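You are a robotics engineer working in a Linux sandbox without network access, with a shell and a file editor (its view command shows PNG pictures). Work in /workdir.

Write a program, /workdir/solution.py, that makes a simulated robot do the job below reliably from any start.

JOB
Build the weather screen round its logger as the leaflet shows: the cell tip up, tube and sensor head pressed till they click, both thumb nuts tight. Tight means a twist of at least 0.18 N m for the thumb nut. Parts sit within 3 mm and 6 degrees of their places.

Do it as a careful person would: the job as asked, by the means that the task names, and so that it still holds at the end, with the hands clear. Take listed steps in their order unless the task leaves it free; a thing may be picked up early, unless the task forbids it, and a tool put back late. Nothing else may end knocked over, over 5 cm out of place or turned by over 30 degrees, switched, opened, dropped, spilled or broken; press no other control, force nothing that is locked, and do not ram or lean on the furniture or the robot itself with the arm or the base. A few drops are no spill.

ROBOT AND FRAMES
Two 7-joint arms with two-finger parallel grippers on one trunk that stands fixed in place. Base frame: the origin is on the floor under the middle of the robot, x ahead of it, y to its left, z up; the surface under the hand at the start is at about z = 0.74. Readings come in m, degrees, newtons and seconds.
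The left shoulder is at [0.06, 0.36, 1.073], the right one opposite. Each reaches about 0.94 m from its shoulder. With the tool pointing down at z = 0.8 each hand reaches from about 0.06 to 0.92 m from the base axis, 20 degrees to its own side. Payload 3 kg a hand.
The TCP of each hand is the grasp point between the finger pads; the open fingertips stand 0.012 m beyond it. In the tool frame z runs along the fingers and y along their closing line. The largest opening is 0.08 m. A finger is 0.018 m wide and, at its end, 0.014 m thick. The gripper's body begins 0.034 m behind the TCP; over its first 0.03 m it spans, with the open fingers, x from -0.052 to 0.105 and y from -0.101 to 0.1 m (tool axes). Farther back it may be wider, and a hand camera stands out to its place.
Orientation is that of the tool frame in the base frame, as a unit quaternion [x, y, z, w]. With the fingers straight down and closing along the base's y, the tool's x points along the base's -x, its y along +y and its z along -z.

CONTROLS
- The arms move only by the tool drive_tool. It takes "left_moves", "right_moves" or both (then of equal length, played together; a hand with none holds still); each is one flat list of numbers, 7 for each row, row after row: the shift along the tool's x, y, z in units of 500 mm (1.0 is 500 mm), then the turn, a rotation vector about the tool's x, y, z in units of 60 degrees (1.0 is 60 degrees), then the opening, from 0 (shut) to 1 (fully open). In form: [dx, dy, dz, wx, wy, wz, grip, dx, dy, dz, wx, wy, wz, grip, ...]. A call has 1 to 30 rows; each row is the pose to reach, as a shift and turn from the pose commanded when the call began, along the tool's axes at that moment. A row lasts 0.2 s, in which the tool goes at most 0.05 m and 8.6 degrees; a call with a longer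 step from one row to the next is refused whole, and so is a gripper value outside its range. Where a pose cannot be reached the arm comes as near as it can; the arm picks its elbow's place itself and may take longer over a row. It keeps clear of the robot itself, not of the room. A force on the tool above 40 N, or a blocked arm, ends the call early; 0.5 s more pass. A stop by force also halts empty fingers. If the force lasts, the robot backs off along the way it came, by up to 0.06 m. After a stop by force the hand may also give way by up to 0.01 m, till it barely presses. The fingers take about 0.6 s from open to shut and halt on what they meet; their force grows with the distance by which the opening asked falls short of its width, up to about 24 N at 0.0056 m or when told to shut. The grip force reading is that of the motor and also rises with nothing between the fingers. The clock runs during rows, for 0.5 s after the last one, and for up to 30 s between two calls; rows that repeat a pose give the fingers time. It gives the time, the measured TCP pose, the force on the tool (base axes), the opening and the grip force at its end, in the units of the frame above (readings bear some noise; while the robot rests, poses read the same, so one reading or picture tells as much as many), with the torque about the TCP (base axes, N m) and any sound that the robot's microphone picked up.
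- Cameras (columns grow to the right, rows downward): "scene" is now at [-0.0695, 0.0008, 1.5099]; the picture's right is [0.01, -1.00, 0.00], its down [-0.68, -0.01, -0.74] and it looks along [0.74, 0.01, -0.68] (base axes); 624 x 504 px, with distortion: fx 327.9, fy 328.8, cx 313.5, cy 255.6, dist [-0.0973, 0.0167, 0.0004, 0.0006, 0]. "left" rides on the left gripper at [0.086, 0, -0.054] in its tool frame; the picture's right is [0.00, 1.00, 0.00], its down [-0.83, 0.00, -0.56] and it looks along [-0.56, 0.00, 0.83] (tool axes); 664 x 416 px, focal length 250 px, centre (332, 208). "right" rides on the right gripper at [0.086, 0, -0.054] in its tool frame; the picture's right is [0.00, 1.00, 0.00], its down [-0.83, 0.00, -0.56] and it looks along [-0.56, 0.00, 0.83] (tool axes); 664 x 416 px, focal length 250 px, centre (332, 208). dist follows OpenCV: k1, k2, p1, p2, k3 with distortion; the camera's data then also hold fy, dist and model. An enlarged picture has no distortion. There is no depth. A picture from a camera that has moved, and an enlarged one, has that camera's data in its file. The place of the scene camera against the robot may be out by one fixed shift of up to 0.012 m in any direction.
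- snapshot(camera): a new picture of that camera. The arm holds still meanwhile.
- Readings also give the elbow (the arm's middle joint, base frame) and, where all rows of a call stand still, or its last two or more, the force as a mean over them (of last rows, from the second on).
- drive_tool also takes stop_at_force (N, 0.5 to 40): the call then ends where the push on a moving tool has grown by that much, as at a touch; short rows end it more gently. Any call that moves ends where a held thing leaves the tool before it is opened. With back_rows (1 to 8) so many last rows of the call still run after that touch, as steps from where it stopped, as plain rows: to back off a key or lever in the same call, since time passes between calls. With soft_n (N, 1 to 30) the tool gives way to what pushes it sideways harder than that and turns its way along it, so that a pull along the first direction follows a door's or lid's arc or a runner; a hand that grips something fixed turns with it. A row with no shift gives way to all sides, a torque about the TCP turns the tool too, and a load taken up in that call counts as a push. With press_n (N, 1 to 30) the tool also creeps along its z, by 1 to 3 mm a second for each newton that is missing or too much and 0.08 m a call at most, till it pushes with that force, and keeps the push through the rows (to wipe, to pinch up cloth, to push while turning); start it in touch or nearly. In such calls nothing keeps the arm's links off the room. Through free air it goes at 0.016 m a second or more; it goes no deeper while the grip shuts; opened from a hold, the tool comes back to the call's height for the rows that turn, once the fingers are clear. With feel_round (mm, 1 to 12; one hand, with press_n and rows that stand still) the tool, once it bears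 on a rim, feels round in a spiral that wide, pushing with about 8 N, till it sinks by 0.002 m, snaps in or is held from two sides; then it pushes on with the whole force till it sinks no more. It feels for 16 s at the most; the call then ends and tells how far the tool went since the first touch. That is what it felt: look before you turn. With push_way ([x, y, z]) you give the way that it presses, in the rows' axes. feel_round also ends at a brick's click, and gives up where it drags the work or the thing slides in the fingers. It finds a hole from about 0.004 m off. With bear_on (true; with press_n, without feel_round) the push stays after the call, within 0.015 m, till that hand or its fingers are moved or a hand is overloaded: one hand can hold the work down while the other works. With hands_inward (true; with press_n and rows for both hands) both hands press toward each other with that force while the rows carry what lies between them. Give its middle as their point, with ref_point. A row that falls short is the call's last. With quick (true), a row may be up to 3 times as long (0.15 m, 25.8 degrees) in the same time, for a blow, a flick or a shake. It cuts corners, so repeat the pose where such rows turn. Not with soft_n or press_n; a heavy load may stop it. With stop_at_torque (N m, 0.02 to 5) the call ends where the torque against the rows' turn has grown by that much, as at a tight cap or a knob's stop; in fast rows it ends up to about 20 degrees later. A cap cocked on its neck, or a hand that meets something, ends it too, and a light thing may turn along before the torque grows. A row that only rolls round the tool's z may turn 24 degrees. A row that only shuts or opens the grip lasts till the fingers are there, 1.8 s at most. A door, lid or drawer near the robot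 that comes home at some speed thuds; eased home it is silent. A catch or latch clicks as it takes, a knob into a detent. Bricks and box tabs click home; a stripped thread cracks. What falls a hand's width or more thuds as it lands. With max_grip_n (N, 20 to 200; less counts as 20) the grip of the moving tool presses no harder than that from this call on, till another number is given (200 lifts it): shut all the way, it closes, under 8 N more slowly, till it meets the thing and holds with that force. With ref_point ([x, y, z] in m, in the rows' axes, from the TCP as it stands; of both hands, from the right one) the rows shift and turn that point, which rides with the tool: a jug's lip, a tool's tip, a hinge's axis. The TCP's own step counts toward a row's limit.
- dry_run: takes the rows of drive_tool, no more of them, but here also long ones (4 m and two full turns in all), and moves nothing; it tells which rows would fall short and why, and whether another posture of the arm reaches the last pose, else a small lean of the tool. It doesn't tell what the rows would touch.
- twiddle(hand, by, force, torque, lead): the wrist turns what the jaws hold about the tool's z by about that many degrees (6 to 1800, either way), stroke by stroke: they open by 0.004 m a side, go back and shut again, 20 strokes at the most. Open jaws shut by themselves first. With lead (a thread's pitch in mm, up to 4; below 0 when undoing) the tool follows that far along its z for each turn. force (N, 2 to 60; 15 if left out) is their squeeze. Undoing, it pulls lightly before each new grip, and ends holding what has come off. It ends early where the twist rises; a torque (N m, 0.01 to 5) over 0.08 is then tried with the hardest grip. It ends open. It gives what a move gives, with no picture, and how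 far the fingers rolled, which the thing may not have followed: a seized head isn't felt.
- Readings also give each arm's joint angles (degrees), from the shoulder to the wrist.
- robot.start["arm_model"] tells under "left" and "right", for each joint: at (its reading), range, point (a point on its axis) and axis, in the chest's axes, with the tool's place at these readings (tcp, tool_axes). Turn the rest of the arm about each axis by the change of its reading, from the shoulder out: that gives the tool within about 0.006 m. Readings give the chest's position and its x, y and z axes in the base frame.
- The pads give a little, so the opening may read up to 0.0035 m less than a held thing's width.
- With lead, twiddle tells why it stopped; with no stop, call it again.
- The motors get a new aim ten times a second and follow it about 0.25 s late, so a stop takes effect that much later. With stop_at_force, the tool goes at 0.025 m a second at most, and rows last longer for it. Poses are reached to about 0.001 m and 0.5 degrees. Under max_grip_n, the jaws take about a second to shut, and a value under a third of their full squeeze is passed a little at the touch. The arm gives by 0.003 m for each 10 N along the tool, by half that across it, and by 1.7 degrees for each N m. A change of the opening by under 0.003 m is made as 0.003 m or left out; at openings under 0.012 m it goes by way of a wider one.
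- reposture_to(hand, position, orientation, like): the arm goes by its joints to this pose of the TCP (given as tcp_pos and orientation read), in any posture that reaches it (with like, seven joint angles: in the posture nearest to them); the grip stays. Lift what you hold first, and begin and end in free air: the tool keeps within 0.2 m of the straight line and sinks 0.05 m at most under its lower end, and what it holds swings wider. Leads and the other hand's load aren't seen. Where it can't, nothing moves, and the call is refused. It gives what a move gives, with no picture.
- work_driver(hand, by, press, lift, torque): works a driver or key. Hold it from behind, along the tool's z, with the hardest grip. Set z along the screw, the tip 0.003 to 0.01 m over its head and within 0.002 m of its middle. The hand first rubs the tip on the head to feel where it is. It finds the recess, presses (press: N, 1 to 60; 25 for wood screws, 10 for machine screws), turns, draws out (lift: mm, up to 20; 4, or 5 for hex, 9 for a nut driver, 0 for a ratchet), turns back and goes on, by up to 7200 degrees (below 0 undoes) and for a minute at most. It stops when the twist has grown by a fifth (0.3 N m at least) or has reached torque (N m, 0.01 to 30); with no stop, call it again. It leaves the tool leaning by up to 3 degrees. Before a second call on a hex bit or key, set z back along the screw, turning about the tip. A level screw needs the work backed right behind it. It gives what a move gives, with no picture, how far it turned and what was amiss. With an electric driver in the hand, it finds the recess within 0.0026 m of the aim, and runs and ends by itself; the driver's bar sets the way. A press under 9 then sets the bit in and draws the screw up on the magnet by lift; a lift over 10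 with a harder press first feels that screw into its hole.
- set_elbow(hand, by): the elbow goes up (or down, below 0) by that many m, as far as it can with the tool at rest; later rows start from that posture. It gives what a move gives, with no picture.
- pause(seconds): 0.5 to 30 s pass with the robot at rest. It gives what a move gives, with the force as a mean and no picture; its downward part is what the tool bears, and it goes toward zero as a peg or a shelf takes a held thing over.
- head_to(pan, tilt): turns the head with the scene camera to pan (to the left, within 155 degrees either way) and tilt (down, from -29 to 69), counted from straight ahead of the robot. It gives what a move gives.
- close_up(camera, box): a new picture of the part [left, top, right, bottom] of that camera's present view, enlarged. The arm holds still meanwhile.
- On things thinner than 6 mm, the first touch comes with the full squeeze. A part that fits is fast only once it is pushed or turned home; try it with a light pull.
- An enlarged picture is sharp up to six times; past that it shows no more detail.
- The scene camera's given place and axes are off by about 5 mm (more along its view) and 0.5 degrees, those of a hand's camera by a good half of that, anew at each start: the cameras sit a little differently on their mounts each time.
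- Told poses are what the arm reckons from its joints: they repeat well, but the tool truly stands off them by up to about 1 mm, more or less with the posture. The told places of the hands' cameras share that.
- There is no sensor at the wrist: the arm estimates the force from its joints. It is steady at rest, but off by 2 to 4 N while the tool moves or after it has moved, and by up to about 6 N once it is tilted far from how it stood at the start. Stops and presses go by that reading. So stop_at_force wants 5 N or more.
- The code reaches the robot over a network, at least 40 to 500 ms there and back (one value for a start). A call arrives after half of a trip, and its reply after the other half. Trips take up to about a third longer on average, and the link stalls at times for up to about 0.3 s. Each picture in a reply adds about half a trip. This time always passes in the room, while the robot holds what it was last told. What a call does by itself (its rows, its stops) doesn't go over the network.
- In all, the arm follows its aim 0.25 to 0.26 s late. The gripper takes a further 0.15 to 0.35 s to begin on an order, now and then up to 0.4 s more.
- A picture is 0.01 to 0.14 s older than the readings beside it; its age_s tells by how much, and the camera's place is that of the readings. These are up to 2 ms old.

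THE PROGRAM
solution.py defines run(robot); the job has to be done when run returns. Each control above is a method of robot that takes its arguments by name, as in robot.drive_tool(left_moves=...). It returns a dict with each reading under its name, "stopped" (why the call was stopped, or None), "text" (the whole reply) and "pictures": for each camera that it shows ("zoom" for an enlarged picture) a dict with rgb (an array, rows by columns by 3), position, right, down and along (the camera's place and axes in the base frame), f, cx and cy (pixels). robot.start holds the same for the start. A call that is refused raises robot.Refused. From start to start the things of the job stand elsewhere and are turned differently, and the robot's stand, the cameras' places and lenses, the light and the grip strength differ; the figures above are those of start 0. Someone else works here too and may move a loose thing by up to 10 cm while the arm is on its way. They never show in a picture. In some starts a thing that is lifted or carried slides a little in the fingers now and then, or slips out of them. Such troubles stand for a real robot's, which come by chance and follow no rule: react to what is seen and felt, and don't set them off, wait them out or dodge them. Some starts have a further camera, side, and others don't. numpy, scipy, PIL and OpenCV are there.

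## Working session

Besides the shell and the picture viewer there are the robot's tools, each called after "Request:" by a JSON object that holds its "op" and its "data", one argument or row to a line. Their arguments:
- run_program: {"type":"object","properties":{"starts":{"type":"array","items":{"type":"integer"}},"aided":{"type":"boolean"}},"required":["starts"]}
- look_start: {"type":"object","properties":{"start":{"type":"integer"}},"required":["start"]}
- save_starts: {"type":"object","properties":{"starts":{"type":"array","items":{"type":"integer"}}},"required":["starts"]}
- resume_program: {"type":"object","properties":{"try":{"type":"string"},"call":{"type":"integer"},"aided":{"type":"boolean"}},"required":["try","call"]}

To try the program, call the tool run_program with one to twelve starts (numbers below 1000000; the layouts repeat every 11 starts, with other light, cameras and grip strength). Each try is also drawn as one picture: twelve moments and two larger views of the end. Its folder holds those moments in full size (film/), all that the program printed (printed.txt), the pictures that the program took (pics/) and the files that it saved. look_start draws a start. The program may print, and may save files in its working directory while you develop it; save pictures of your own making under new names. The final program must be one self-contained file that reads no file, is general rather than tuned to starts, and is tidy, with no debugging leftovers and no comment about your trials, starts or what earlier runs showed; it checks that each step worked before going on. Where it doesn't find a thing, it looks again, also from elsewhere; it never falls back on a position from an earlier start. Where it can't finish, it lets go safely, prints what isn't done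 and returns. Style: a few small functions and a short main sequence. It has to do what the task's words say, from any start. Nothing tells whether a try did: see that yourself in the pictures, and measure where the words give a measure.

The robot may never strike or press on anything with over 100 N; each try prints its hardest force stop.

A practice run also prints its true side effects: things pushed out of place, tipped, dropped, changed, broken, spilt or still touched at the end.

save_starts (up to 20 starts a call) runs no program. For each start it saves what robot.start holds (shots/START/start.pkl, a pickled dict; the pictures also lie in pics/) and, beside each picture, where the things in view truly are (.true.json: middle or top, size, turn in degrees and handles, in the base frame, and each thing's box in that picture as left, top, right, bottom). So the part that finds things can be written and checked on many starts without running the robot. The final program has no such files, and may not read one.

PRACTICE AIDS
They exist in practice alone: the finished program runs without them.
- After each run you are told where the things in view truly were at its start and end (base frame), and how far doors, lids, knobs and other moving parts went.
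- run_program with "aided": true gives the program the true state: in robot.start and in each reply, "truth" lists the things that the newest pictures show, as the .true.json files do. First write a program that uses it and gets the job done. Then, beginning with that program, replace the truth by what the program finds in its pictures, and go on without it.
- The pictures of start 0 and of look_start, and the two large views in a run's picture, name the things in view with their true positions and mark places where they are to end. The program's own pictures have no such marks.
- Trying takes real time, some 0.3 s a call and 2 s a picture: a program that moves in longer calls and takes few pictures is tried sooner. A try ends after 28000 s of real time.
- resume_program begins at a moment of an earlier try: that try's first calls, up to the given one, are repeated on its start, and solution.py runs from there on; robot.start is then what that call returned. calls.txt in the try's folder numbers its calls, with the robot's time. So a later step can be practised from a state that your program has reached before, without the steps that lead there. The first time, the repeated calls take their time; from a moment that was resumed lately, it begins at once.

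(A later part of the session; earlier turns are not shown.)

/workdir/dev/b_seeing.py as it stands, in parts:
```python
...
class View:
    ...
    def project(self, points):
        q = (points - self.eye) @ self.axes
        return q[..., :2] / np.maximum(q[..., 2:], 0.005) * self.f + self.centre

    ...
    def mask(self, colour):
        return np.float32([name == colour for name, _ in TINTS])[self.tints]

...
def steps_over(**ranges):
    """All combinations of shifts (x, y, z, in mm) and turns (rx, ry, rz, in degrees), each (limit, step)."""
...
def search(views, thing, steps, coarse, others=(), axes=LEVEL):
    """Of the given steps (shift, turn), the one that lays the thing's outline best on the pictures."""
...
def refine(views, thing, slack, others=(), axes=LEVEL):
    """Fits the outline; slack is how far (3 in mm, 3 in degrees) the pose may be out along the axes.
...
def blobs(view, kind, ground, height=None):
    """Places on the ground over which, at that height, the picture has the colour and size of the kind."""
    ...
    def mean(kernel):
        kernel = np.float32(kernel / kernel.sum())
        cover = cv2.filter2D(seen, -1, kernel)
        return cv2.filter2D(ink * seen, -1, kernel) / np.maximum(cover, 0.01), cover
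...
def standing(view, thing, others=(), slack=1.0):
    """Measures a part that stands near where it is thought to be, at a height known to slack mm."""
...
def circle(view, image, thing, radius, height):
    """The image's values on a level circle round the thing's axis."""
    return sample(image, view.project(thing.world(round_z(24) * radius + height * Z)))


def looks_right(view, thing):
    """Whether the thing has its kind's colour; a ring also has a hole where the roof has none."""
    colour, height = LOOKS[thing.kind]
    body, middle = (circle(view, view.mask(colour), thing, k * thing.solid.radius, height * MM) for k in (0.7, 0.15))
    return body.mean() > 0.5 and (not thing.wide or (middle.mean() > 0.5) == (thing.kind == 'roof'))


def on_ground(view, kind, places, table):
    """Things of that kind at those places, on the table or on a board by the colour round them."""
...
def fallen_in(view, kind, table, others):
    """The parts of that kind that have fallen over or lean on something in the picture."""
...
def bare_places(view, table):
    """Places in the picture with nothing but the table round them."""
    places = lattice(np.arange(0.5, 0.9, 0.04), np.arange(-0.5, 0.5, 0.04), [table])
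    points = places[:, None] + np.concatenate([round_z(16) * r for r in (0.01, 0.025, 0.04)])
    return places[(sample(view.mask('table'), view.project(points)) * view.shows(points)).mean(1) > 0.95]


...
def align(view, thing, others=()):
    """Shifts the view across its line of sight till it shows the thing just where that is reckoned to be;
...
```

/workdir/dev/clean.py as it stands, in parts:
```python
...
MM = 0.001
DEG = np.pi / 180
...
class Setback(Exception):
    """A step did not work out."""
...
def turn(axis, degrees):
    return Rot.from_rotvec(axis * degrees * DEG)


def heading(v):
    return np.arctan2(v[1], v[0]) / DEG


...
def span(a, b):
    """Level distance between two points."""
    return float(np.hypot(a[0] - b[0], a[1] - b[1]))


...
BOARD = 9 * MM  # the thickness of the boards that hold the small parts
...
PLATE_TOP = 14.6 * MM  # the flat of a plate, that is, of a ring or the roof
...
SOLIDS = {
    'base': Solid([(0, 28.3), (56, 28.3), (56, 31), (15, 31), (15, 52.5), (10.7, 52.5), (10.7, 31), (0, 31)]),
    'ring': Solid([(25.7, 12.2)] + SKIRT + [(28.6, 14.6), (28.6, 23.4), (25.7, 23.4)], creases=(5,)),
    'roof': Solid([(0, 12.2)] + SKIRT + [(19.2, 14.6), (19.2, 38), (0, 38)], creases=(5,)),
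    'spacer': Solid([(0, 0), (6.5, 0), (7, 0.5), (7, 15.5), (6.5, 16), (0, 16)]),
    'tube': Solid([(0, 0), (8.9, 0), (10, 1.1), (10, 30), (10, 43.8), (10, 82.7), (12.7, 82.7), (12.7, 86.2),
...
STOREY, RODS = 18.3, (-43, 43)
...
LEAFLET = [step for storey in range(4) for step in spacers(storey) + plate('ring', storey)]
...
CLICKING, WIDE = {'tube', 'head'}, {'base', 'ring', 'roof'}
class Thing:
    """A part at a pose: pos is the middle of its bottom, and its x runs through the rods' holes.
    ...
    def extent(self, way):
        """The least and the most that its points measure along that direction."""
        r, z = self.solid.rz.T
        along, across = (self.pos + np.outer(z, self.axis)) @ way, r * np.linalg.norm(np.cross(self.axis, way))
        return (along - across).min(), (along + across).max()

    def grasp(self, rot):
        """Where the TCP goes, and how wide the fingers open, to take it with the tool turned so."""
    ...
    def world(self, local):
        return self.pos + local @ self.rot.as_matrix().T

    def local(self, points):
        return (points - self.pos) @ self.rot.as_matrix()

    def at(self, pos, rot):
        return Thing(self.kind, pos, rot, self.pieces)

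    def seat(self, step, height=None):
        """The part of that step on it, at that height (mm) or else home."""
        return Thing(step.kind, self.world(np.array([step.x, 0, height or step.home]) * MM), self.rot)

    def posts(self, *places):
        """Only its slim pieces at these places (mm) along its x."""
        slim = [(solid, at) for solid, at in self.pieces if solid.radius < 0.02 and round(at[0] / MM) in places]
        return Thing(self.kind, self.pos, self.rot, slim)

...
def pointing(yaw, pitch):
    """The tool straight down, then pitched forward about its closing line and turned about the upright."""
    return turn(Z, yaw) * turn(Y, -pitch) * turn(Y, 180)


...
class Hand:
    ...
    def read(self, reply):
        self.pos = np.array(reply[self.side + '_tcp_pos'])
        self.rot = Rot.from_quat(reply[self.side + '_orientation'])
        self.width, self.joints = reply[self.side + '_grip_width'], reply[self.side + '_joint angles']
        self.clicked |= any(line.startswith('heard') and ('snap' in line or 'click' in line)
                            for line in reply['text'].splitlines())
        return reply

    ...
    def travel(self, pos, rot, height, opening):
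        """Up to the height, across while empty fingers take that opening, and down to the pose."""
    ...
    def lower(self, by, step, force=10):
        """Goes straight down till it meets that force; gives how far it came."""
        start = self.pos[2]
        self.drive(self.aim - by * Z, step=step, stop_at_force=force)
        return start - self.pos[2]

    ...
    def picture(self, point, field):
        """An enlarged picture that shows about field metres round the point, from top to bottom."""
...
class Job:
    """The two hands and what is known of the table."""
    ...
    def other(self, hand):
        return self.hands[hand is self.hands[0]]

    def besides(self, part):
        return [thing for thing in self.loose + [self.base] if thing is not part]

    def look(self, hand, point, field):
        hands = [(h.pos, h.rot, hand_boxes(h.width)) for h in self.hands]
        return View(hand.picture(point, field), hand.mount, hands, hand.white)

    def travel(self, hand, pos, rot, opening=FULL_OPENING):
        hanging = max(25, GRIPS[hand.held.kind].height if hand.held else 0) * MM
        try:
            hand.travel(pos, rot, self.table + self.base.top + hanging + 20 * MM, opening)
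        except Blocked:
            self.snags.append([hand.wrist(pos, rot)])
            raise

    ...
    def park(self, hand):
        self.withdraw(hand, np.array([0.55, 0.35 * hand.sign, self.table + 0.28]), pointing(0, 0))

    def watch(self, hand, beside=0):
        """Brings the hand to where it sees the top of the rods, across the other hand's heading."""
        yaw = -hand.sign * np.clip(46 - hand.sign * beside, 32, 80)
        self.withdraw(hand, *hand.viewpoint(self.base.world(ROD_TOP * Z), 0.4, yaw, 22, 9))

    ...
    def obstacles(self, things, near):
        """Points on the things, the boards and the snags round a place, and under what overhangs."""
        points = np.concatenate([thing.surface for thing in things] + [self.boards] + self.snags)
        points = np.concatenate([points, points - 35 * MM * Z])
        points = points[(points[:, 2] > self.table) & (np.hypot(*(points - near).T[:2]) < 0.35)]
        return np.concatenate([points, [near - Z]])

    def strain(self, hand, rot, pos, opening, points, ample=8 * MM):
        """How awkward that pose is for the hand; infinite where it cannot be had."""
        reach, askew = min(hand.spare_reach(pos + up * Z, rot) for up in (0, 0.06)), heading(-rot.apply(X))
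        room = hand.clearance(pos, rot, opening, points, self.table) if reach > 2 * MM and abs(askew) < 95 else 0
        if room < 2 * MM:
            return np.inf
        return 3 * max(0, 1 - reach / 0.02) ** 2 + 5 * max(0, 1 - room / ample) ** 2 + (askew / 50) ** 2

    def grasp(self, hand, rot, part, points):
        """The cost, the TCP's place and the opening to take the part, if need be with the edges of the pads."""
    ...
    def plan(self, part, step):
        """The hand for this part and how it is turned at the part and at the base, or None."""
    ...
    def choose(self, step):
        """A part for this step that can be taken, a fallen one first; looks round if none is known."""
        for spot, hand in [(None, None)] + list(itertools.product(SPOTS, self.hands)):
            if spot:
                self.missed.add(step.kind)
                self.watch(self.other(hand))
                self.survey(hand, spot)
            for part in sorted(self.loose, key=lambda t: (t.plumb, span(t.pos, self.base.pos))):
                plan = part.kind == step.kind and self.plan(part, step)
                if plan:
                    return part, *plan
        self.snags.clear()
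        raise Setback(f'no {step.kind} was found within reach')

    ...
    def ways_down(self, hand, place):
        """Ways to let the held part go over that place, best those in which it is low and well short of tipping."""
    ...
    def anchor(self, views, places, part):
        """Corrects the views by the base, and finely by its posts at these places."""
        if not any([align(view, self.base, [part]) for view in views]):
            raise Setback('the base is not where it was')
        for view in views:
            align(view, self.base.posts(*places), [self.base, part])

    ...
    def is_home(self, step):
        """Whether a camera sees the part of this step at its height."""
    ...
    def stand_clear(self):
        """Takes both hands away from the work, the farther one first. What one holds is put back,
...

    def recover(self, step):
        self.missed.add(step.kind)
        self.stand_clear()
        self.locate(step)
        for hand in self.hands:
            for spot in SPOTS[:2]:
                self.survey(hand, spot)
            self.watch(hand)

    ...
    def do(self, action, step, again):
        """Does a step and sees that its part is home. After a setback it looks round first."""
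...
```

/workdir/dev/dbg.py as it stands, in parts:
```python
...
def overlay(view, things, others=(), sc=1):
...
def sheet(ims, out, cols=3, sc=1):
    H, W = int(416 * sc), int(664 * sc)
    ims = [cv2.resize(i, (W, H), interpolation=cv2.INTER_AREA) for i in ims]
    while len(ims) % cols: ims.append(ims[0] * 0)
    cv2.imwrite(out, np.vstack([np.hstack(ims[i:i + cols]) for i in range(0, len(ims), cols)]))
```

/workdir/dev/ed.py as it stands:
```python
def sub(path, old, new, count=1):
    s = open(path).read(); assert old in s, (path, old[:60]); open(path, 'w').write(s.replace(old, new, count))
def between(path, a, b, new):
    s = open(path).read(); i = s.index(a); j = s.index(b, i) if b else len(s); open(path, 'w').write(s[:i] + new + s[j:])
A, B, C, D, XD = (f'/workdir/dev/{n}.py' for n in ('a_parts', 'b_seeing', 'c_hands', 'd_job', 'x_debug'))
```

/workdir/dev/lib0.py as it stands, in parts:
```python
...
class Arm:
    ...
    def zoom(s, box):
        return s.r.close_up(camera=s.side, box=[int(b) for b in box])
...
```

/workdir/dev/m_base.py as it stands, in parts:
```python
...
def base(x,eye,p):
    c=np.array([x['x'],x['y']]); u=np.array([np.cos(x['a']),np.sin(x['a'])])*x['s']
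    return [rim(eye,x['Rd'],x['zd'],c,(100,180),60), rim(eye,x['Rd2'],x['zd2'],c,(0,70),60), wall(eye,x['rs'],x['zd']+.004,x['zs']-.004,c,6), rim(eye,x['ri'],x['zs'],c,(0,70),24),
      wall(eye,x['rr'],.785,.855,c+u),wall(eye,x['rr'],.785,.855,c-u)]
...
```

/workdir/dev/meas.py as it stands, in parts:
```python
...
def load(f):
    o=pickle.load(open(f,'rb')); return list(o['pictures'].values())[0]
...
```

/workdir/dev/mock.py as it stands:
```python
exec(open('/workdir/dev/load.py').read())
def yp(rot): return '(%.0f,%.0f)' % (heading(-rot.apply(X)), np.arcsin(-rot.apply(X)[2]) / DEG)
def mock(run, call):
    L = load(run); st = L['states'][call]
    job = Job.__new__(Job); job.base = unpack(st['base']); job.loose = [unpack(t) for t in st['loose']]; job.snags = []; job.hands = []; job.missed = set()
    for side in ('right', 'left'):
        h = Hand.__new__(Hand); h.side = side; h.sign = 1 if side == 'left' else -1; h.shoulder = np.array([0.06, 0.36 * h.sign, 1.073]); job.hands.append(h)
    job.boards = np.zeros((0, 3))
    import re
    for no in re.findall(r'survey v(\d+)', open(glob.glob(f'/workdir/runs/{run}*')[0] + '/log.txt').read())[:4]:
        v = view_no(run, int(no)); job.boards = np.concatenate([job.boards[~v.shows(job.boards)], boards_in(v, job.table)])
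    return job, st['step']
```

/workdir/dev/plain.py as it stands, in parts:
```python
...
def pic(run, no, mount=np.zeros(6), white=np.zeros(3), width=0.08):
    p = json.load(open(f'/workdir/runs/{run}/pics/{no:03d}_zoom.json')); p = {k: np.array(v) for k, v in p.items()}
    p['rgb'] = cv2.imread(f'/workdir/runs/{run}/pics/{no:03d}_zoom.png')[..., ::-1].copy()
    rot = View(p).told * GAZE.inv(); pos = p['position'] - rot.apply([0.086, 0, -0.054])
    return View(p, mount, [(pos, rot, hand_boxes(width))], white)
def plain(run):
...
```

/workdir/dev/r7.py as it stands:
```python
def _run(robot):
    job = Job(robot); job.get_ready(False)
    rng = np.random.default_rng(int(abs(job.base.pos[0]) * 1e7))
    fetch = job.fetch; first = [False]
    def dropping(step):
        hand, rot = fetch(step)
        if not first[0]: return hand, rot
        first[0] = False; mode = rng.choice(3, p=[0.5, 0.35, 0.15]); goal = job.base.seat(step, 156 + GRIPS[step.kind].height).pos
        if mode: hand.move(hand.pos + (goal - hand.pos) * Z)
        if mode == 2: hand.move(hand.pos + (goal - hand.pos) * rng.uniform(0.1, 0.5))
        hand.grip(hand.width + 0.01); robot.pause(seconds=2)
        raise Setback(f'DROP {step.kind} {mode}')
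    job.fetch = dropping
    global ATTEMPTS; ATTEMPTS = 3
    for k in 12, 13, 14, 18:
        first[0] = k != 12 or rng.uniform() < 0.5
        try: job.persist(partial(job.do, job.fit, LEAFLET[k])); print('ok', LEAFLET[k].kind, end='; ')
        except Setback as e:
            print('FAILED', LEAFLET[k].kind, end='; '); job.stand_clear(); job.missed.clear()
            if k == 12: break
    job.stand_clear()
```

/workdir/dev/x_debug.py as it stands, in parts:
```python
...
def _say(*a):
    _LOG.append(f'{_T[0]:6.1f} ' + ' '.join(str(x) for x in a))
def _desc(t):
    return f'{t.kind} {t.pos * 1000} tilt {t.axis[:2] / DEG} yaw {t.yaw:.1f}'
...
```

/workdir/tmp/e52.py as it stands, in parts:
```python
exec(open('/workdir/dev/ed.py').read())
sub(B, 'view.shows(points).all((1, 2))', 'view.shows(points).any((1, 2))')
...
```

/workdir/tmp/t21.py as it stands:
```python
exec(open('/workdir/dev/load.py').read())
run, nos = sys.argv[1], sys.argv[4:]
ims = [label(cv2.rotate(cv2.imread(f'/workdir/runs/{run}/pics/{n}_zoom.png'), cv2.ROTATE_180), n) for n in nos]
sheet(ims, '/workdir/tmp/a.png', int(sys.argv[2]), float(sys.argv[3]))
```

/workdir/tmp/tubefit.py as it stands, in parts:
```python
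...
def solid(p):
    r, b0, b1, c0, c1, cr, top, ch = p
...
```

```bash
cd /workdir && python tmp/t21.py 057_start157 2 1 130 131 156 157; sed -n 95,116p runs/057_start157/calls.txt; cat dev/x_debug.py; cat dev/mkresume.py; cat dev/build.sh
```

```text
95 192.8 s close_up
96 193.5 s close_up
97 196.1 s drive_tool
98 198.7 s drive_tool
99 202.3 s drive_tool
100 203.6 s drive_tool
101 205.2 s drive_tool
102 205.8 s close_up
103 206.6 s close_up
104 209.2 s drive_tool
105 210.8 s drive_tool
106 214.1 s drive_tool
107 215.7 s drive_tool
108 218.2 s reposture_to
109 220.9 s drive_tool
110 223.8 s drive_tool
111 224.3 s close_up
112 225.0 s close_up
113 228.3 s drive_tool
114 229.0 s close_up
115 242.0 s drive_tool
116 242.4 s close_up


# ======== dev-only logging
import pickle as _pk, time as _tm, traceback as _tb, sys as _sys, os as _os
_LOG = []; _VIEWS = []; _FITS = []; _T = [0.0]
np.set_printoptions(precision=1, suppress=True, linewidth=200)
def _say(*a):
    _LOG.append(f'{_T[0]:6.1f} ' + ' '.join(str(x) for x in a))
def _desc(t):
    return f'{t.kind} {t.pos * 1000} tilt {t.axis[:2] / DEG} yaw {t.yaw:.1f}'
def _wrap(owner, name, after=None, before=None):
    f = owner[name] if isinstance(owner, dict) else getattr(owner, name)
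    def g(*a, **k):
        if before: before(*a, **k)
        r = f(*a, **k)
        if after: after(r, *a, **k)
        return r
    g.__name__ = name
    owner.__setitem__(name, g) if isinstance(owner, dict) else setattr(owner, name, g)
_N = [0]
def _read(r, hand, reply):
    _T[0] = reply['t']
    extra = [l[:150] for l in reply['text'].split('\n') if l.startswith(('heard', 'stopped', 'fingers rolled', 'felt'))]
    if reply['stopped'] or extra: _say('   #%d' % _N[0], hand.side, hand.pos * 1000, 'w %.1f' % (hand.width * 1000), 'F', reply[hand.side + '_ft_force'], extra or reply['stopped'][:150])
_wrap(Hand, 'read', _read)
def _look(v, job, hand, point, field):
    v.no = len(_VIEWS); pic = dict(v.picture); pic['rgb'] = cv2.imencode('.jpg', pic['rgb'], [cv2.IMWRITE_JPEG_QUALITY, 96, cv2.IMWRITE_JPEG_SAMPLING_FACTOR, cv2.IMWRITE_JPEG_SAMPLING_FACTOR_444])[1]
    _VIEWS.append(dict(side=hand.side, picture=pic, mount=hand.mount.copy(), hands=v.hands, white=hand.white, call=_N[0]))
_wrap(Job, 'look', _look)
def _pack(t):
    names = {id(s): n for n, s in SOLIDS.items()}
    return (t.kind, t.pos.copy(), t.rot.as_quat(), [(names.get(id(s), 'rod'), at) for s, at in t.pieces])
def _refine(r, views, thing, slack, others=(), axes=None):
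    f = _sys._getframe(2); names = []
    while f: names.append(f.f_code.co_name); f = f.f_back
    if 'parts_in' in names or 'fallen_in' in names or 'toppled' in names or 'calibrate' in names: return
    why = [n for n in names if n not in ('g', 'run', '<listcomp>')][0]
    _FITS.append(dict(why=why, views=[(v.no, v.eye.copy(), v.axes.copy()) for v in views], thing=_pack(r[0]), start=_pack(thing), others=[_pack(o) for o in others], q=r[1]))
    _say(f'  fit{len(_FITS) - 1} v{[v.no for v in views]} {why} q={r[1]:.2f}', _desc(r[0]))
_wrap(globals(), 'refine', _refine)
def _toppled(r, view, thing, others):
    if r[1] < 0.55: return
    _FITS.append(dict(why='toppled', views=[(view.no, view.eye.copy(), view.axes.copy())], thing=_pack(r[0]), start=_pack(thing), others=[_pack(o) for o in others], q=r[1]))
    _say(f'  fit{len(_FITS) - 1} v[{view.no}] lying q={r[1]:.2f}', _desc(r[0]), r[0].axis)
_wrap(globals(), 'toppled', _toppled)
_wrap(Job, 'set_down', before=lambda job, hand, pos, rot: _say('  set_down', pos * 1000, _yp(rot), 'axis', (rot * hand.held.rot).apply(Z) * 100))
_wrap(Job, 'calibrate', lambda r, job, hand: _say('calibrated', hand.side, hand.mount * 1000, _desc(job.base), hand.white * 100))
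_wrap(Job, 'survey', lambda r, job, hand, spot, *a: _say('survey', f'v{len(_VIEWS) - 1}', hand.side, spot, ' '.join(f'{t.kind}{"" if t.upright else "_"}({t.pos[0]*1000:.0f},{t.pos[1]*1000:.0f},{t.pos[2]*1000:.0f})' for t in job.loose)))
def _yp(rot): return '(%.0f,%.0f)' % (heading(-rot.apply(X)), np.arcsin(-rot.apply(X)[2]) / DEG)
_wrap(Job, 'plan', lambda r, job, part, step: _say(' plan', _desc(part), r and (r[0].side, _yp(r[1]), r[2] is not None and _yp(r[2]))) if r or len(_LOG) < 3000 else 0)
def _state(job, step):
    _say('STEP', (LEAFLET + TIGHT_NUTS).index(step), step, 'call', _N[0], 'q3', [round(h.joints[2]) for h in job.hands])
    _STATES[_N[0]] = dict(step=(LEAFLET + TIGHT_NUTS).index(step), base=_pack(job.base), loose=[_pack(t) for t in job.loose], hands=[(h.mount, h.white, h.eye, h.gaze, h.opening) for h in job.hands])
_STATES = {}
_wrap(Job, 'fit', before=_state)
_wrap(Job, 'tighten', before=_state)
_B = [None]
_wrap(Job, 'sight', lambda r, job, hand, step: _say('  sight: shift', (hand.part.pos - _B[0].pos) * 1000, 'in base', job.base.local(hand.part.pos) * 1000, 'dyaw %.1f' % half_turn(hand.part.yaw - job.base.yaw), 'w %.1f' % (hand.width * 1000)), lambda job, hand, step: _B.__setitem__(0, hand.part))
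_wrap(Hand, 'lower', lambda r, hand, by, *a, **k: _say(f'  lower {by * 1000:.1f} -> {r * 1000:.1f}'))
_wrap(Hand, 'press', lambda r, hand, force, **k: _say('  press', force, k, (hand.pos - _B[0]) * 1000), lambda hand, *a, **k: _B.__setitem__(0, hand.pos))
_wrap(Job, 'is_home', lambda r, job, step: _say('  height', round((_FITS[-1]['thing'][1][2] - job.base.seat(step, step.home).pos[2]) * 1000, 1), r))
_wrap(Hand, 'unwind', lambda r, hand: _say('  unwound', hand.side, np.array(hand.joints)), lambda hand: _say('  wound', hand.side, np.array(hand.joints)))
_M = []
def _drive(r, hand, pos=None, rot=None, *a, **k):
    if pos is not None and 'stop_at_force' not in k and 'press_n' not in k:
        _M.append((_N[0], (hand.pos - pos) * 1000, 0 * Z if rot is None else (hand.rot * rot.inv()).as_rotvec() / DEG))
_wrap(Hand, 'drive', _drive)
_wrap(Hand, 'move', lambda r, hand, *a, **k: len(_M) > 2 and _say('  slowmove', hand.side, hand.pos * 1000, [f'#{n} {p} {w}' for n, p, w in _M]), lambda *a, **k: _M.clear())
Setback.__init__ = lambda self, *a: _say('SETBACK', *a, 'call', _N[0])
class _Counting:
    def __init__(self, robot): self._r = robot
    def __getattr__(self, name):
        f = getattr(self._r, name)
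        if name in ('start', 'Refused'): return f
        def g(**k):
            _N[0] += 1
            return f(**k)
        return g
_run = run
def run(robot):
    t0 = _tm.process_time()
    try:
        _run(_Counting(robot))
    except Exception:
        _say(_tb.format_exc()); print(_tb.format_exc()[-500:])
    finally:
        open('log.txt', 'w').write('\n'.join(_LOG))
        _pk.dump(dict(views=_VIEWS, fits=_FITS, states=_STATES), open('log.pkl', 'wb'))
        print('cpu %.0f' % (_tm.process_time() - t0), [l[7:] for l in _LOG if 'SETBACK' in l][:12])
# mkresume.py RUN CALL [extra.py] : builds solution.py that goes on from the STEP that began at that call
import pickle, sys, glob, os, base64
log = pickle.load(open(glob.glob(f'/workdir/runs/{sys.argv[1]}*')[0] + '/log.pkl', 'rb'))
call = int(sys.argv[2]); key = max(k for k in log['states'] if k <= call); st = log['states'][key]
st['hands'] = [(m, w, e, g.as_quat(), o) for m, w, e, g, o in st['hands']]
def plain(x):
    if hasattr(x, 'tolist'): return x.tolist()
    if isinstance(x, (list, tuple)): return [plain(y) for y in x]
    if isinstance(x, dict): return {k: plain(v) for k, v in x.items()}
    return x
open('/workdir/dev/_resume.py', 'w').write(f'''
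_ST = {plain(st)!r}
_N[0] = {call}
def _unpack(t): return Thing(t[0], t[1], Rot.from_quat(t[2]), [(SOLIDS.get(n, ROD), np.array(at)) for n, at in t[3]])
def _job(robot):
    robot.start['pictures'] = {{s: robot.snapshot(camera=s)['pictures'][s] for s in ('left', 'right')}}
    job = Job(robot); job.base = _unpack(_ST['base']); job.loose = [_unpack(t) for t in _ST['loose']]
    for h, (m, w, e, g, o) in zip(job.hands, _ST['hands']):
        h.mount, h.white, h.eye, h.gaze = np.array(m), np.array(w), np.array(e), Rot.from_quat(g)
        h.opening = h.width if robot.start[h.side + '_grasp_force'] < 5 else 0
    return job, _ST['step']
''' + (open(sys.argv[3]).read() if len(sys.argv) > 3 else ''))
os.system('sh /workdir/dev/build.sh dev/_resume.py'); print('state of call', key, 'step', st['step'])
cd /workdir; cat dev/a_parts.py dev/b_seeing.py dev/c_hands.py dev/d_job.py > dev/clean.py
if [ "$1" = clean ]; then cp dev/clean.py solution.py; else cat dev/clean.py dev/x_debug.py $1 > solution.py; fi
python -c "import solution" && wc -l dev/clean.py
```

View /workdir/tmp/a.png

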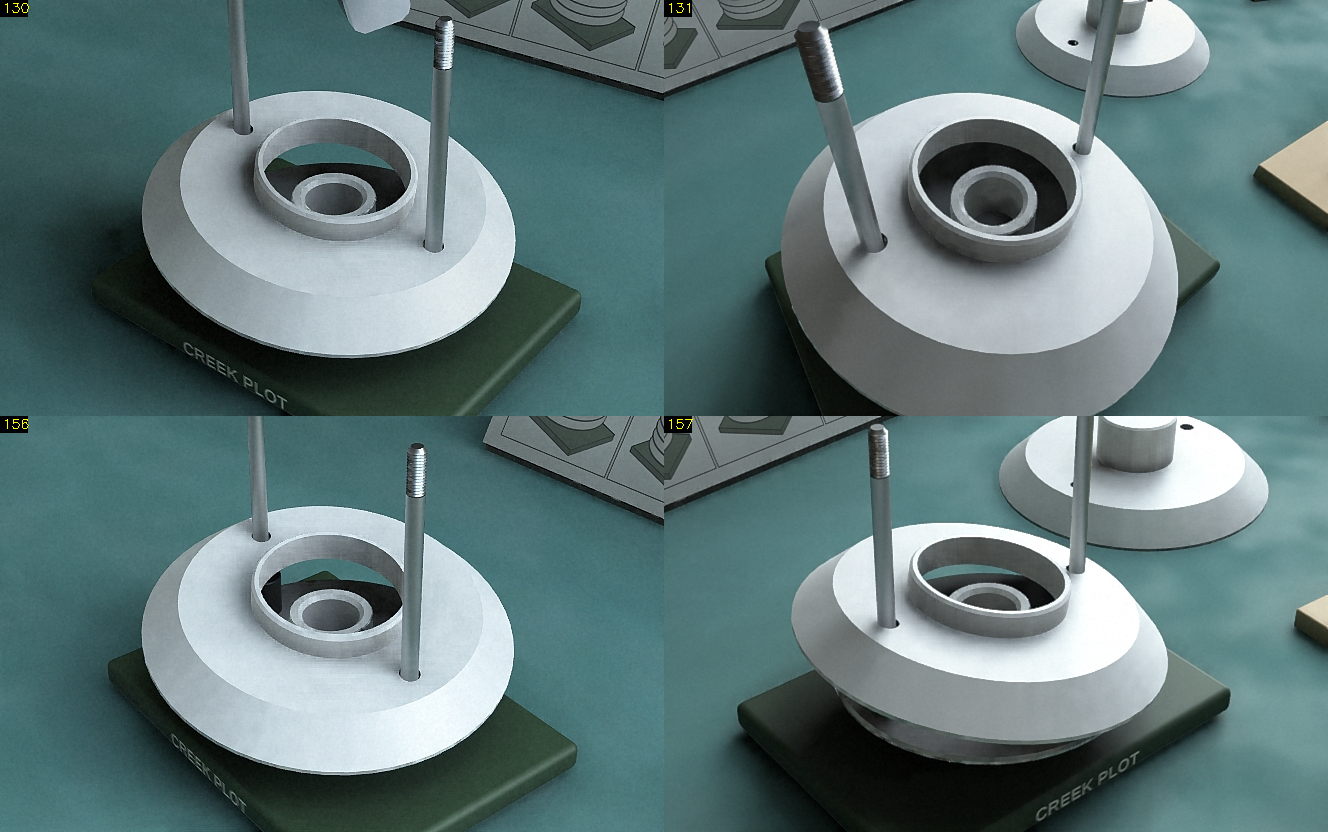

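```bash
cd /workdir && cat > tmp/t31.py <<'EOF'
exec(open('/workdir/dev/plain.py').read())
run = '057_start157'
job, survey = plain(run)
for step in LEAFLET[:2]: job.base.pieces.append((SOLIDS[step.kind], np.array([step.x, 0, step.home]) * MM))
pickle.dump(dict(base=(job.base.pos, job.base.rot.as_quat()), hands=[(h.mount, h.white) for h in job.hands]), open('/workdir/tmp/st157.pkl', 'wb'))
ims = []
step = LEAFLET[2]
for nos in (130, 131), (156, 157):
    views = [pic(run, no, h.mount, h.white, 0.08 if no != 131 else 0.067) for no, h in zip(nos, job.hands)]
    t0 = time.time()
    part = job.base.seat(step, (step.home + step.mouth) / 2)
    for v in views: print(align(v, job.base.posts(*RODS), [job.base.seat(step)]), end=' ')
    part = search(views, part, steps_over(z=(46, 2), rx=(24, 3), ry=(24, 3)), 2, [job.base], job.base.rot)
    print(job.base.local(part.pos) * 1000, (job.base.rot.inv() * part.rot).as_rotvec() / DEG)
    for _ in range(2):
        part, q = refine(views, part, [2, 2, 3, 3, 3, 0], [job.base], job.base.rot)
        print(q, job.base.local(part.world(PLATE_TOP * Z)) * 1000, (job.base.rot.inv() * part.rot).as_rotvec() / DEG, time.time() - t0)
    ims += [overlay(v, [job.base, part]) for v in views]
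sheet(ims, '/workdir/tmp/a.png', 2, 0.8)
EOF
python tmp/t31.py
```

```text
True True [-3.   1.  43.9] [3. 9. 0.]
0.41304347826086957 [ 0.4  0.3 58.7] [ 1.6  9.  -0.1] 0.5441298484802246
0.4877675840978593 [ 0.5  0.5 59. ] [ 1.1  8.9 -0.1] 0.6029572486877441
True True [-3.   1.  43.9] [3. 9. 0.]
0.7503875968992249 [ 0.1  0.2 58.1] [ 2.   9.2 -0.1] 0.5366926193237305
0.7546875 [ 0.1  0.2 58.1] [ 2.   9.2 -0.1] 0.5871505737304688
```

View /workdir/tmp/a.png

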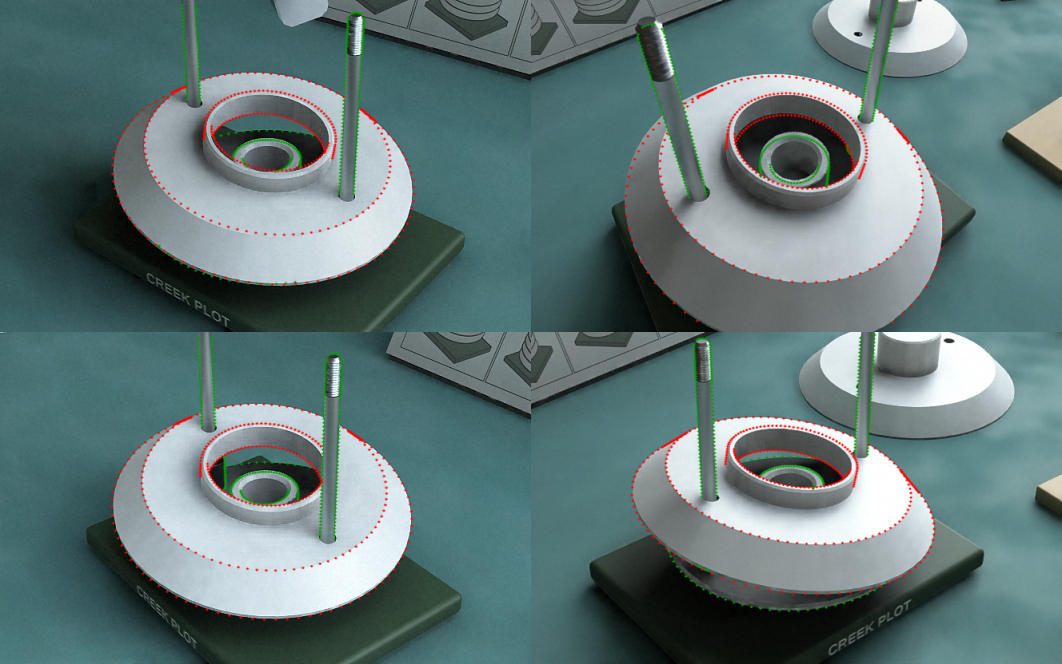

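```bash
cd /workdir && cat > tmp/e1.py <<'EOF'
exec(open('/workdir/dev/ed.py').read())
sub(D, '''    def recover(self, step):
''', '''    def caught(self, step):
        """The plate of this step, if both cameras see it hanging on the rods short of home."""
        part, way = self.base.seat(step, (step.home + step.mouth) / 2), (step.mouth - step.home) / 2
        views = [self.look(hand, part.middle, 0.2) for hand in self.hands]
        self.anchor(views, RODS, self.base.seat(step))
        part = search(views, part, steps_over(z=(way, 2), rx=(24, 3), ry=(24, 3)), 2, [self.base])
        part, quality = refine(views, part, [2, 2, 3, 3, 3, 0], [self.base])
        return part if quality > 0.5 and part.pos[2] > self.base.seat(step).pos[2] + 2 * MM else None

    def ways_to_nudge(self, part, home):
        """Ways to bring shut fingertips down on the plate's high side, to just over its height at home."""
        points = self.obstacles(self.loose + [self.base], part.pos)
        for hand, aside, yaw, pitch in itertools.product(self.hands, range(-60, 61, 15), range(-90, 91, 15),
                                                         range(20, 51, 10)):
            rot, out = pointing(yaw, pitch), turn(Z, heading(-part.axis) + aside).apply(X)
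            pos = home.pos + 53 * MM * out + (PLATE_TOP + 2 * MM) * Z - rot.apply(6 * X + 12 * Z) * MM
            yield self.strain(hand, rot, pos, 0, points) + (aside / 20) ** 2, hand, pos, rot

    def free(self, step):
        """Nudges a plate that has caught on the rods till it slides home."""
        for _ in range(3):
            part = self.caught(step)
            if not part:
                return
            cost, hand, pos, rot = min(self.ways_to_nudge(part, self.base.seat(step)), key=lambda way: way[0])
            if cost < np.inf:
                self.park(self.other(hand))
                self.travel(hand, np.r_[pos[:2], part.extent(Z)[1] + 20 * MM], rot, 0)
                hand.lower(hand.pos[2] - pos[2], 2 * MM, force=15)
                self.watch(hand)
                self.watch(self.other(hand))
        raise Setback(f'the {step.kind} has caught on the rods')

    def recover(self, step):
''')
sub(D, '''                self.survey(hand, spot)
            self.watch(hand)

    def persist''', '''                self.survey(hand, spot)
            self.watch(hand)
        if step.kind in WIDE:
            self.free(step)

    def persist''')
EOF
python tmp/e1.py; cat > tmp/t32.py <<'EOF'
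exec(open('/workdir/dev/plain.py').read())
for run in ['057_start157', '057_start160', '057_start152', '057_start162']:
    job, survey = plain(run)
    nos = sorted(int(os.path.basename(n)[:3]) for n in glob.glob(f'/workdir/runs/{run}/pics/*zoom.png'))
    if run.endswith('160'): nos = nos[13:]
    for h, n in zip([0, 0, 1, 1], [nos[6], nos[7], nos[13], nos[14]]): survey(job.hands[h], n)
    print(run, job.base.pos * 1000, job.base.yaw, len(job.loose))
    if run.endswith('157'):
        pickle.dump([(t.kind, t.pos, t.rot.as_quat()) for t in job.loose], open('/workdir/tmp/loose157.pkl', 'wb'))
    for step in LEAFLET:
        if step.kind in WIDE and step.home in (35, 35 + STOREY, 35 + 4 * STOREY):
            out = []
            for axis in Y, -Y, X, -X:
                home = job.base.seat(step); part = home.at(home.pos + 0.008 * Z, home.rot * turn(axis, 9)); t0 = time.time()
                cost, hand, pos, rot = min(job.ways_to_nudge(part, home), key=lambda w: w[0])
                out.append(f'{cost:.1f} {hand.side[0]} {np.rint(job.base.local(pos) * 1000)} {yp(rot)}')
            print('  ', step.home, ' | '.join(out), '%.1fs' % (time.time() - t0))
        job.base.pieces.append((SOLIDS[step.kind], np.array([step.x, 0, step.home]) * MM))
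EOF
python tmp/t32.py
```

```text
057_start157 [769.8 -18.4 741.1] -96.57400105079186 20
   35.0 2.2 r [-45. -32.  64.] (-0,50) | 1.8 r [ 53. -19.  64.] (15,50) | inf r [47. 27. 65.] (-90,20) | 0.0 r [  0. -54.  65.] (-0,30) 0.6s
   53.3 2.2 r [-53. -19.  82.] (-30,50) | 2.0 r [ 53. -19.  82.] (15,50) | 12.9 r [51. 27. 82.] (90,50) | 0.0 r [  0. -54.  83.] (-0,30) 0.8s
   108.2 1.3 r [-52.  15. 138.] (15,20) | 1.6 r [ 52.  15. 138.] (-30,20) | 0.0 r [ -0.  55. 138.] (-0,20) | 0.0 r [ -0. -51. 138.] (-0,20) 1.9s
057_start160 [786.4 -19.9 740.4] -79.01476321479417 20
   35.0 1.7 r [-54. -19.  64.] (-15,50) | 2.1 r [ 53. -19.  64.] (30,50) | inf r [47. 26. 65.] (-90,20) | 0.0 r [ -0. -54.  65.] (-0,30) 0.6s
   53.3 1.9 r [-54. -19.  82.] (-15,50) | 2.2 r [ 45. -32.  82.] (-0,50) | 9.5 l [-43.  38.  82.] (-90,50) | 0.0 r [ -0. -54.  83.] (-0,30) 0.7s
   108.2 1.7 r [-52.  15. 138.] (30,20) | 1.3 r [ 52.  15. 138.] (-15,20) | 0.3 r [ -0.  55. 138.] (15,20) | 0.0 r [  0. -51. 138.] (-0,20) 1.9s
057_start152 [754.3 -26.9 740.7] -101.73860845687825 20
   35.0 2.1 r [-53. -19.  64.] (-30,50) | 1.7 r [ 54. -18.  64.] (15,50) | 14.1 r [51. 28. 64.] (90,50) | 0.0 r [  0. -54.  65.] (-0,30) 0.6s
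   53.3 2.2 r [-45. -32.  82.] (-0,50) | 1.9 r [ 54. -18.  82.] (15,50) | 9.3 r [43. 39. 82.] (90,50) | 0.0 r [  0. -54.  83.] (-0,30) 0.7s
   108.2 1.2 r [-52.  15. 138.] (15,20) | 1.7 r [ 52.  15. 138.] (-30,20) | 0.0 r [ -0.  55. 138.] (-0,20) | 0.0 r [ -0. -51. 138.] (-0,20) 1.7s
057_start162 [743.  -29.8 740.4] -89.12521853620125 20
   35.0 1.9 r [-53. -19.  64.] (-15,50) | 2.0 r [ 52. -19.  64.] (15,50) | inf r [47. 26. 65.] (-90,20) | 0.0 r [  0. -51.  65.] (-0,20) 0.6s
   53.3 2.1 r [-53. -19.  82.] (-15,50) | 2.2 r [ 54. -18.  82.] (30,50) | 12.9 l [-51.  27.  82.] (-90,50) | 0.0 r [  0. -51.  83.] (-0,20) 0.8s
   108.2 1.5 r [-52.  15. 138.] (30,20) | 1.5 r [ 52.  15. 138.] (-15,20) | 0.0 r [  0.  55. 138.] (-0,20) | 0.0 r [  0. -51. 138.] (-0,20) 2.0s
```

```bash
cd /workdir && cat > tmp/e1.py <<'EOF'
exec(open('/workdir/dev/ed.py').read())
sub(D, '''        for hand, aside, yaw, pitch in itertools.product(self.hands, range(-60, 61, 15), range(-90, 91, 15),
                                                         range(20, 51, 10)):
''', '''        turns = range(-90, 91, 15)
        for hand, aside, yaw, pitch in itertools.product(self.hands, turns, turns, range(20, 51, 10)):
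''')
open(XD, 'a').write('')
sub(XD, "_B = [None]\n", "_B = [None]\n_wrap(Job, 'caught', lambda r, job, step: _say('  caught', r and _desc(r)))\n")
import pickle
st = pickle.load(open('/workdir/tmp/st157.pkl', 'rb')); loose = pickle.load(open('/workdir/tmp/loose157.pkl', 'rb'))
open('/workdir/dev/r8.py', 'w').write(f'''
def _run(robot):
    robot.start['pictures'] = {{s: robot.snapshot(camera=s)['pictures'][s] for s in ('left', 'right')}}
    job = Job(robot); job.base = Thing('base', {st['base'][0].tolist()}, Rot.from_quat({st['base'][1].tolist()}))
    for step in LEAFLET[:2]: job.base.pieces.append((SOLIDS[step.kind], np.array([step.x, 0, step.home]) * MM))
    for h, (m, w) in zip(job.hands, {[(m.tolist(), w.tolist()) for m, w in st['hands']]}):
        h.mount, h.white = np.array(m), np.array(w)
    print('home', job.is_home(LEAFLET[2]))
    job.do(job.fit, LEAFLET[2], True)
    print('done')
    job.stand_clear()
''')
EOF
python tmp/e1.py; sh dev/build.sh dev/r8.py
```

```text
1302 dev/clean.py
```

Request:
{"op": "resume_program", "data": {
  "try": "057_start157",
  "call": 101
}}

```text
start 157: the program ran to its end; ended at 326 s after 37 calls; force stops 0; side effects: none; picture: runs/058_start157/film.png
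truly, at the start (base frame, m): screen base middle [0.77, -0.018, 0.808], turned -96.0 degrees; louvre ring middle [0.649, 0.16, 0.752], turned -82.0 degrees; louvre ring middle [0.669, 0.331, 0.752], turned -102.0 degrees; louvre ring middle [0.839, 0.166, 0.752], turned -78.0 degrees; louvre ring middle [0.856, 0.366, 0.752], turned -94.0 degrees; screen roof middle [0.848, -0.204, 0.759], turned -90.0 degrees; spacer middle [0.643, -0.163, 0.757], turned -100.0 degrees; spacer middle [0.634, -0.213, 0.757], turned -100.0 degrees; spacer middle [0.625, -0.262, 0.757], turned -100.0 degrees; spacer middle [0.616, -0.311, 0.757], turned -100.0 degrees; spacer middle [0.607, -0.36, 0.757], turned -100.0 degrees; spacer middle [0.693, -0.172, 0.757], turned -100.0 degrees; spacer middle [0.683, -0.222, 0.757], turned -100.0 degrees; spacer middle [0.674, -0.271, 0.757], turned -100.0 degrees; spacer middle [0.665, -0.32, 0.757], turned -100.0 degrees; spacer middle [0.656, -0.369, 0.757], turned -100.0 degrees
truly, at the end (base frame, m): screen base middle [0.77, -0.018, 0.808], turned -96.0 degrees; louvre ring middle [0.649, 0.16, 0.752], turned -82.0 degrees; louvre ring middle [0.669, 0.331, 0.752], turned -102.0 degrees; louvre ring middle [0.77, -0.018, 0.787], turned -96.0 degrees; louvre ring middle [0.856, 0.366, 0.752], turned -94.0 degrees; screen roof middle [0.848, -0.204, 0.759], turned -90.0 degrees; spacer middle [0.634, -0.213, 0.757], turned -100.0 degrees; spacer middle [0.625, -0.262, 0.757], turned -100.0 degrees; spacer middle [0.616, -0.311, 0.757], turned -100.0 degrees; spacer middle [0.607, -0.36, 0.757], turned -100.0 degrees; spacer middle [0.775, 0.025, 0.779], turned -99.0 degrees; spacer middle [0.683, -0.222, 0.757], turned -100.0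 degrees; spacer middle [0.674, -0.271, 0.757], turned -100.0 degrees; spacer middle [0.665, -0.32, 0.757], turned -100.0 degrees; spacer middle [0.656, -0.369, 0.757], turned -100.0 degrees; logger cell middle [0.811, -0.369, 0.761], turned -117.0 degrees
home False
done
cpu 51 []
```

```bash
cd /workdir && cut -c1-220 runs/058_start157/log.txt | grep -v survey
```

```text
 205.2   fit0 v[0] align q=0.60 base [770.  -18.5 741.2] tilt [0. 0.] yaw -96.6
 205.2   fit1 v[0] is_home q=0.21 ring [769.4 -18.6 775.9] tilt [1.2 1.5] yaw -96.6
 205.2   fit2 v[1] align q=0.61 base [768.9 -17.7 740.5] tilt [0. 0.] yaw -96.6
 205.2   fit3 v[1] is_home q=0.16 ring [770.5 -18.3 776.7] tilt [-0.9  0.8] yaw -96.6
 205.2   height 0.6 False
 217.3   wound left [ 49.6  -9.6 -47.6 133.8  -8.8  52.8   7.8]
 219.8   unwound left [  3.9  -6.4  -2.7 134.   -0.1  52.1   1.3]
 225.3   fit4 v[2, 3] locate q=0.65 base [770.6 -19.  741.1] tilt [0. 0.] yaw -96.6
 225.3   fit5 v[2] align q=0.72 base [770.5 -19.1 740.8] tilt [0. 0.] yaw -96.6
 225.3   fit6 v[3] align q=0.65 base [770.8 -19.1 741.4] tilt [0. 0.] yaw -96.6
 225.3   fit7 v[2, 3] locate q=0.74 base [770.6 -19.  741. ] tilt [0. 0.] yaw -96.6
 230.0   fit8 v[4] lying q=0.66 ring [ 848.9 -205.6  748.6] tilt [-5.3  1.1] yaw -0.8 [-0.1  0.   1. ]
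 230.0   fit9 v[4] lying q=0.66 ring [ 848.9 -205.6  748.5] tilt [-5.3  1.1] yaw -0.7 [-0.1  0.   1. ]
 293.2   fit10 v[8] align q=0.66 base [770.4 -19.1 740.8] tilt [0. 0.] yaw -96.6
 293.2   fit11 v[9] align q=0.69 base [770.9 -19.1 741.5] tilt [0. 0.] yaw -96.6
 293.2   fit12 v[8] align q=0.67 base [770.5 -19.1 740.9] tilt [0. 0.] yaw -96.6
 293.2   fit13 v[9] align q=0.77 base [770.5 -18.9 740.9] tilt [0. 0.] yaw -96.6
 293.2   fit14 v[8, 9] caught q=0.76 ring [771.6 -16.7 784.7] tilt [-3.1 -8.7] yaw -96.4
 293.2   caught ring [771.6 -16.7 784.7] tilt [-3.1 -8.7] yaw -96.4
 309.1   lower 27.4 -> 27.5
 317.3   fit15 v[10] align q=0.71 base [770.7 -19.3 740.8] tilt [0. 0.] yaw -96.6
 317.3   fit16 v[11] align q=0.76 base [770.7 -19.  741.3] tilt [0. 0.] yaw -96.6
 317.3   fit17 v[10] align q=0.73 base [770.5 -19.1 740.9] tilt [0. 0.] yaw -96.6
 317.3   fit18 v[11] align q=0.80 base [770.5 -18.9 740.9] tilt [0. 0.] yaw -96.6
 317.3   fit19 v[10, 11] caught q=0.84 ring [771.  -18.4 776.3] tilt [-0.2  0.3] yaw -96.6
 317.3   caught None
 317.3   fit20 v[12] align q=0.65 base [770.7 -19.3 741. ] tilt [0. 0.] yaw -96.6
 317.3   fit21 v[12] is_home q=0.79 ring [771.1 -18.4 775.8] tilt [-0.2  0.1] yaw -96.6
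 317.3   height -0.2 True
```

```bash
cd /workdir && cat > tmp/t33.py <<'EOF'
exec(open('/workdir/dev/plain.py').read())
for run, nos, k in ('057_start154', (326, 327), 11), ('057_start162', (452, 453), 17), ('057_start152', (189, 190), 5):
    job, survey = plain(run)
    for step in LEAFLET[:k]: job.base.pieces.append((SOLIDS[step.kind], np.array([step.x, 0, step.home]) * MM))
    vs = {h.side: pic(run, n, h.mount, h.white) for h, n in zip(job.hands, nos)}
    job.look = lambda hand, *a: vs[hand.side]
    _r = refine
    def refine(*a, **k):
        r = _r(*a, **k); print('%.2f' % r[1], end=' '); return r
    print(run, LEAFLET[k].kind, job.caught(LEAFLET[k])); refine = _r
for step in LEAFLET[5:13]: job.base.pieces.append((SOLIDS[step.kind], np.array([step.x, 0, step.home]) * MM))
job.missed = {'cell'}; R = job.hands[0]
survey(R, 394); survey(R, 396)
for no, no2 in (396, 416), (425, 436), (444, 455), (463, 474), (482, 493), (501, 516), (563, 578), (586, 0), (589, 0), (597, 0):
    survey(R, no)
    cells = [t for t in job.loose if t.kind == 'cell']
    if not cells: print(no, 'none'); continue
    part = cells[0]; plan = job.plan(part, LEAFLET[13])
    print(no, part.pos * 1000, part.axis * 100, plan and (plan[0].side, yp(plan[1])), end=' ')
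    if no2 and plan:
        hand, here, _ = plan; job.loose.remove(part)
        cost, pos, opening = job.grasp(hand, here, part, job.obstacles(job.besides(part), part.pos))
        hand.pos, hand.rot, hand.width = pos - 2 * MM * Z, here, 0.0135; hand.part = part
        places = sorted(bare_places(pic(run, no2, R.mount, R.white, 0.014), job.table), key=lambda p: span(p, hand.shoulder))
        ways = [way for place in places[:30:3] for way in job.ways_down(hand, place) if way[0] < np.inf]
        c, hand.pos, hand.rot = min(ways, key=lambda w: w[0])
        print('->', '%.1f' % c, hand.pos * 1000, yp(hand.rot), 'lean %.0f' % (np.arccos(hand.part.axis[2]) / DEG), 'drop %.1f' % ((hand.part.extent(Z)[0] - job.table) * 1000), end='')
    print()
EOF
python tmp/t33.py
```

```text
0.64 0.74 0.81 0.92 0.16 057_start154 ring None
0.64 0.55 0.91 0.87 0.10 057_start162 roof None
0.75 0.72 0.70 0.79 0.20 057_start152 ring None
396 [ 752.9 -179.7  745.3] [-97.4 -21.5  -7.3] ('right', '(36,14)') -> 58.2 [ 660.  -100.   782.6] (-90,-70) lean 26 drop 21.6
425 [ 661.3 -105.5  745.5] [  5.2 -98.6 -15.9] ('right', '(-87,-34)') -> 45.4 [ 820.  -260.   803.7] (-0,50) lean 15 drop 42.5
444 [ 817.8 -264.3  746.8] [-63.2 -77.5  -3.3] ('right', '(51,22)') -> 31.0 [ 780. -300.  763.] (90,-45) lean 25 drop 0.0
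463 [ 784.6 -306.9  744.2] [ 15.6 -98.7   3.7] ('right', '(-81,-10)') -> 64.8 [ 860.  -300.   811.7] (-0,55) lean 23 drop 47.9
482 [ 804.3 -300.9  744.5] [-100.     2.5   -0.8] ('right', '(-1,14)') -> 49.3 [ 780.  -300.   764.5] (90,-45) lean 31 drop 0.0
501 [ 827.1 -242.4  747.1] [-21.   97.7  -2.6] ('right', '(-78,14)') -> 56.0 [ 780.  -260.   763.3] (-90,-45) lean 32 drop -0.0
563 [ 822.6 -243.8  746.8] [ -1.  100.   -2.7] ('right', '(-89,14)') -> 53.5 [ 780.  -300.   763.4] (90,-45) lean 33 drop 0.0
586 none
589 [ 631.  -123.1  737. ] [-50.1 -77.8  37.9] ('right', '(57,22)') 
597 [ 621.2 -139.3  740.3] [  0.   0. 100.] ('right', '(-0,10)') 
```

```bash
cd /workdir && cat > tmp/t34.py <<'EOF'
exec(open('/workdir/dev/plain.py').read())
run = '057_start152'
job, survey = plain(run)
for step in LEAFLET[:13]: job.base.pieces.append((SOLIDS[step.kind], np.array([step.x, 0, step.home]) * MM))
R = job.hands[0]; ims = []
for no in 586, 589, 597, 600:
    v = pic(run, no, R.mount, R.white)
    places = blobs(v, 'cell', job.table + BOARD / 2); print(no, places * 1000)
    for t in on_ground(v, 'cell', places, job.table):
        s, q = standing(v, t, [job.base]); print('   ', s.pos * 1000, q, looks_right(v, s), circle(v, v.mask('violet'), s, 0.7 * s.solid.radius, 0.02).mean())
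    print('   ', [(t.pos * 1000, t.axis, q) for t, q in fallen_in(v, 'cell', job.table, [job.base])])
    u = v.project(np.array([0.621, -0.139, 0.752])).astype(int); sl = np.s_[u[1] - 26:u[1] + 26, max(u[0] - 41, 0):max(u[0] - 41, 0) + 83]
    ims += [cv2.resize(v.picture['rgb'][sl][::-1, ::-1, ::-1], (664, 416), interpolation=0), cv2.resize(np.uint8(np.dstack([v.mask('violet')[sl][::-1, ::-1] * 255] * 3)), (664, 416), interpolation=0)]
sheet(ims, '/workdir/tmp/a.png', 4, 0.4)
EOF
python tmp/t34.py
```

```text
586 [[ 620.4 -139.   745.2]]
    [ 621.3 -139.3  740.1] 0.5625 True 0.99816895
    []
589 [[ 621.  -138.9  745.2]
 [ 613.8 -152.   745.2]]
    [ 621.1 -138.4  739.8] 0.775 True 0.8882243
    [ 621.1 -138.4  739.9] 0.7625 True 0.8882243
    [(array([ 631. , -123.1,  737. ]), array([-0.5, -0.8,  0.4]), np.float64(0.95))]
597 [[ 620.1 -139.1  745.2]]
    [ 621.2 -139.3  740.3] 0.7375 True 1.0
    []
600 [[ 621.1 -138.9  745.2]
 [ 612.4 -153.4  745.2]]
    [ 621.4 -138.6  739.8] 0.8125 True 0.845459
    [ 619.1 -142.1  740.1] 0.4375 True 0.5364583
    []
```

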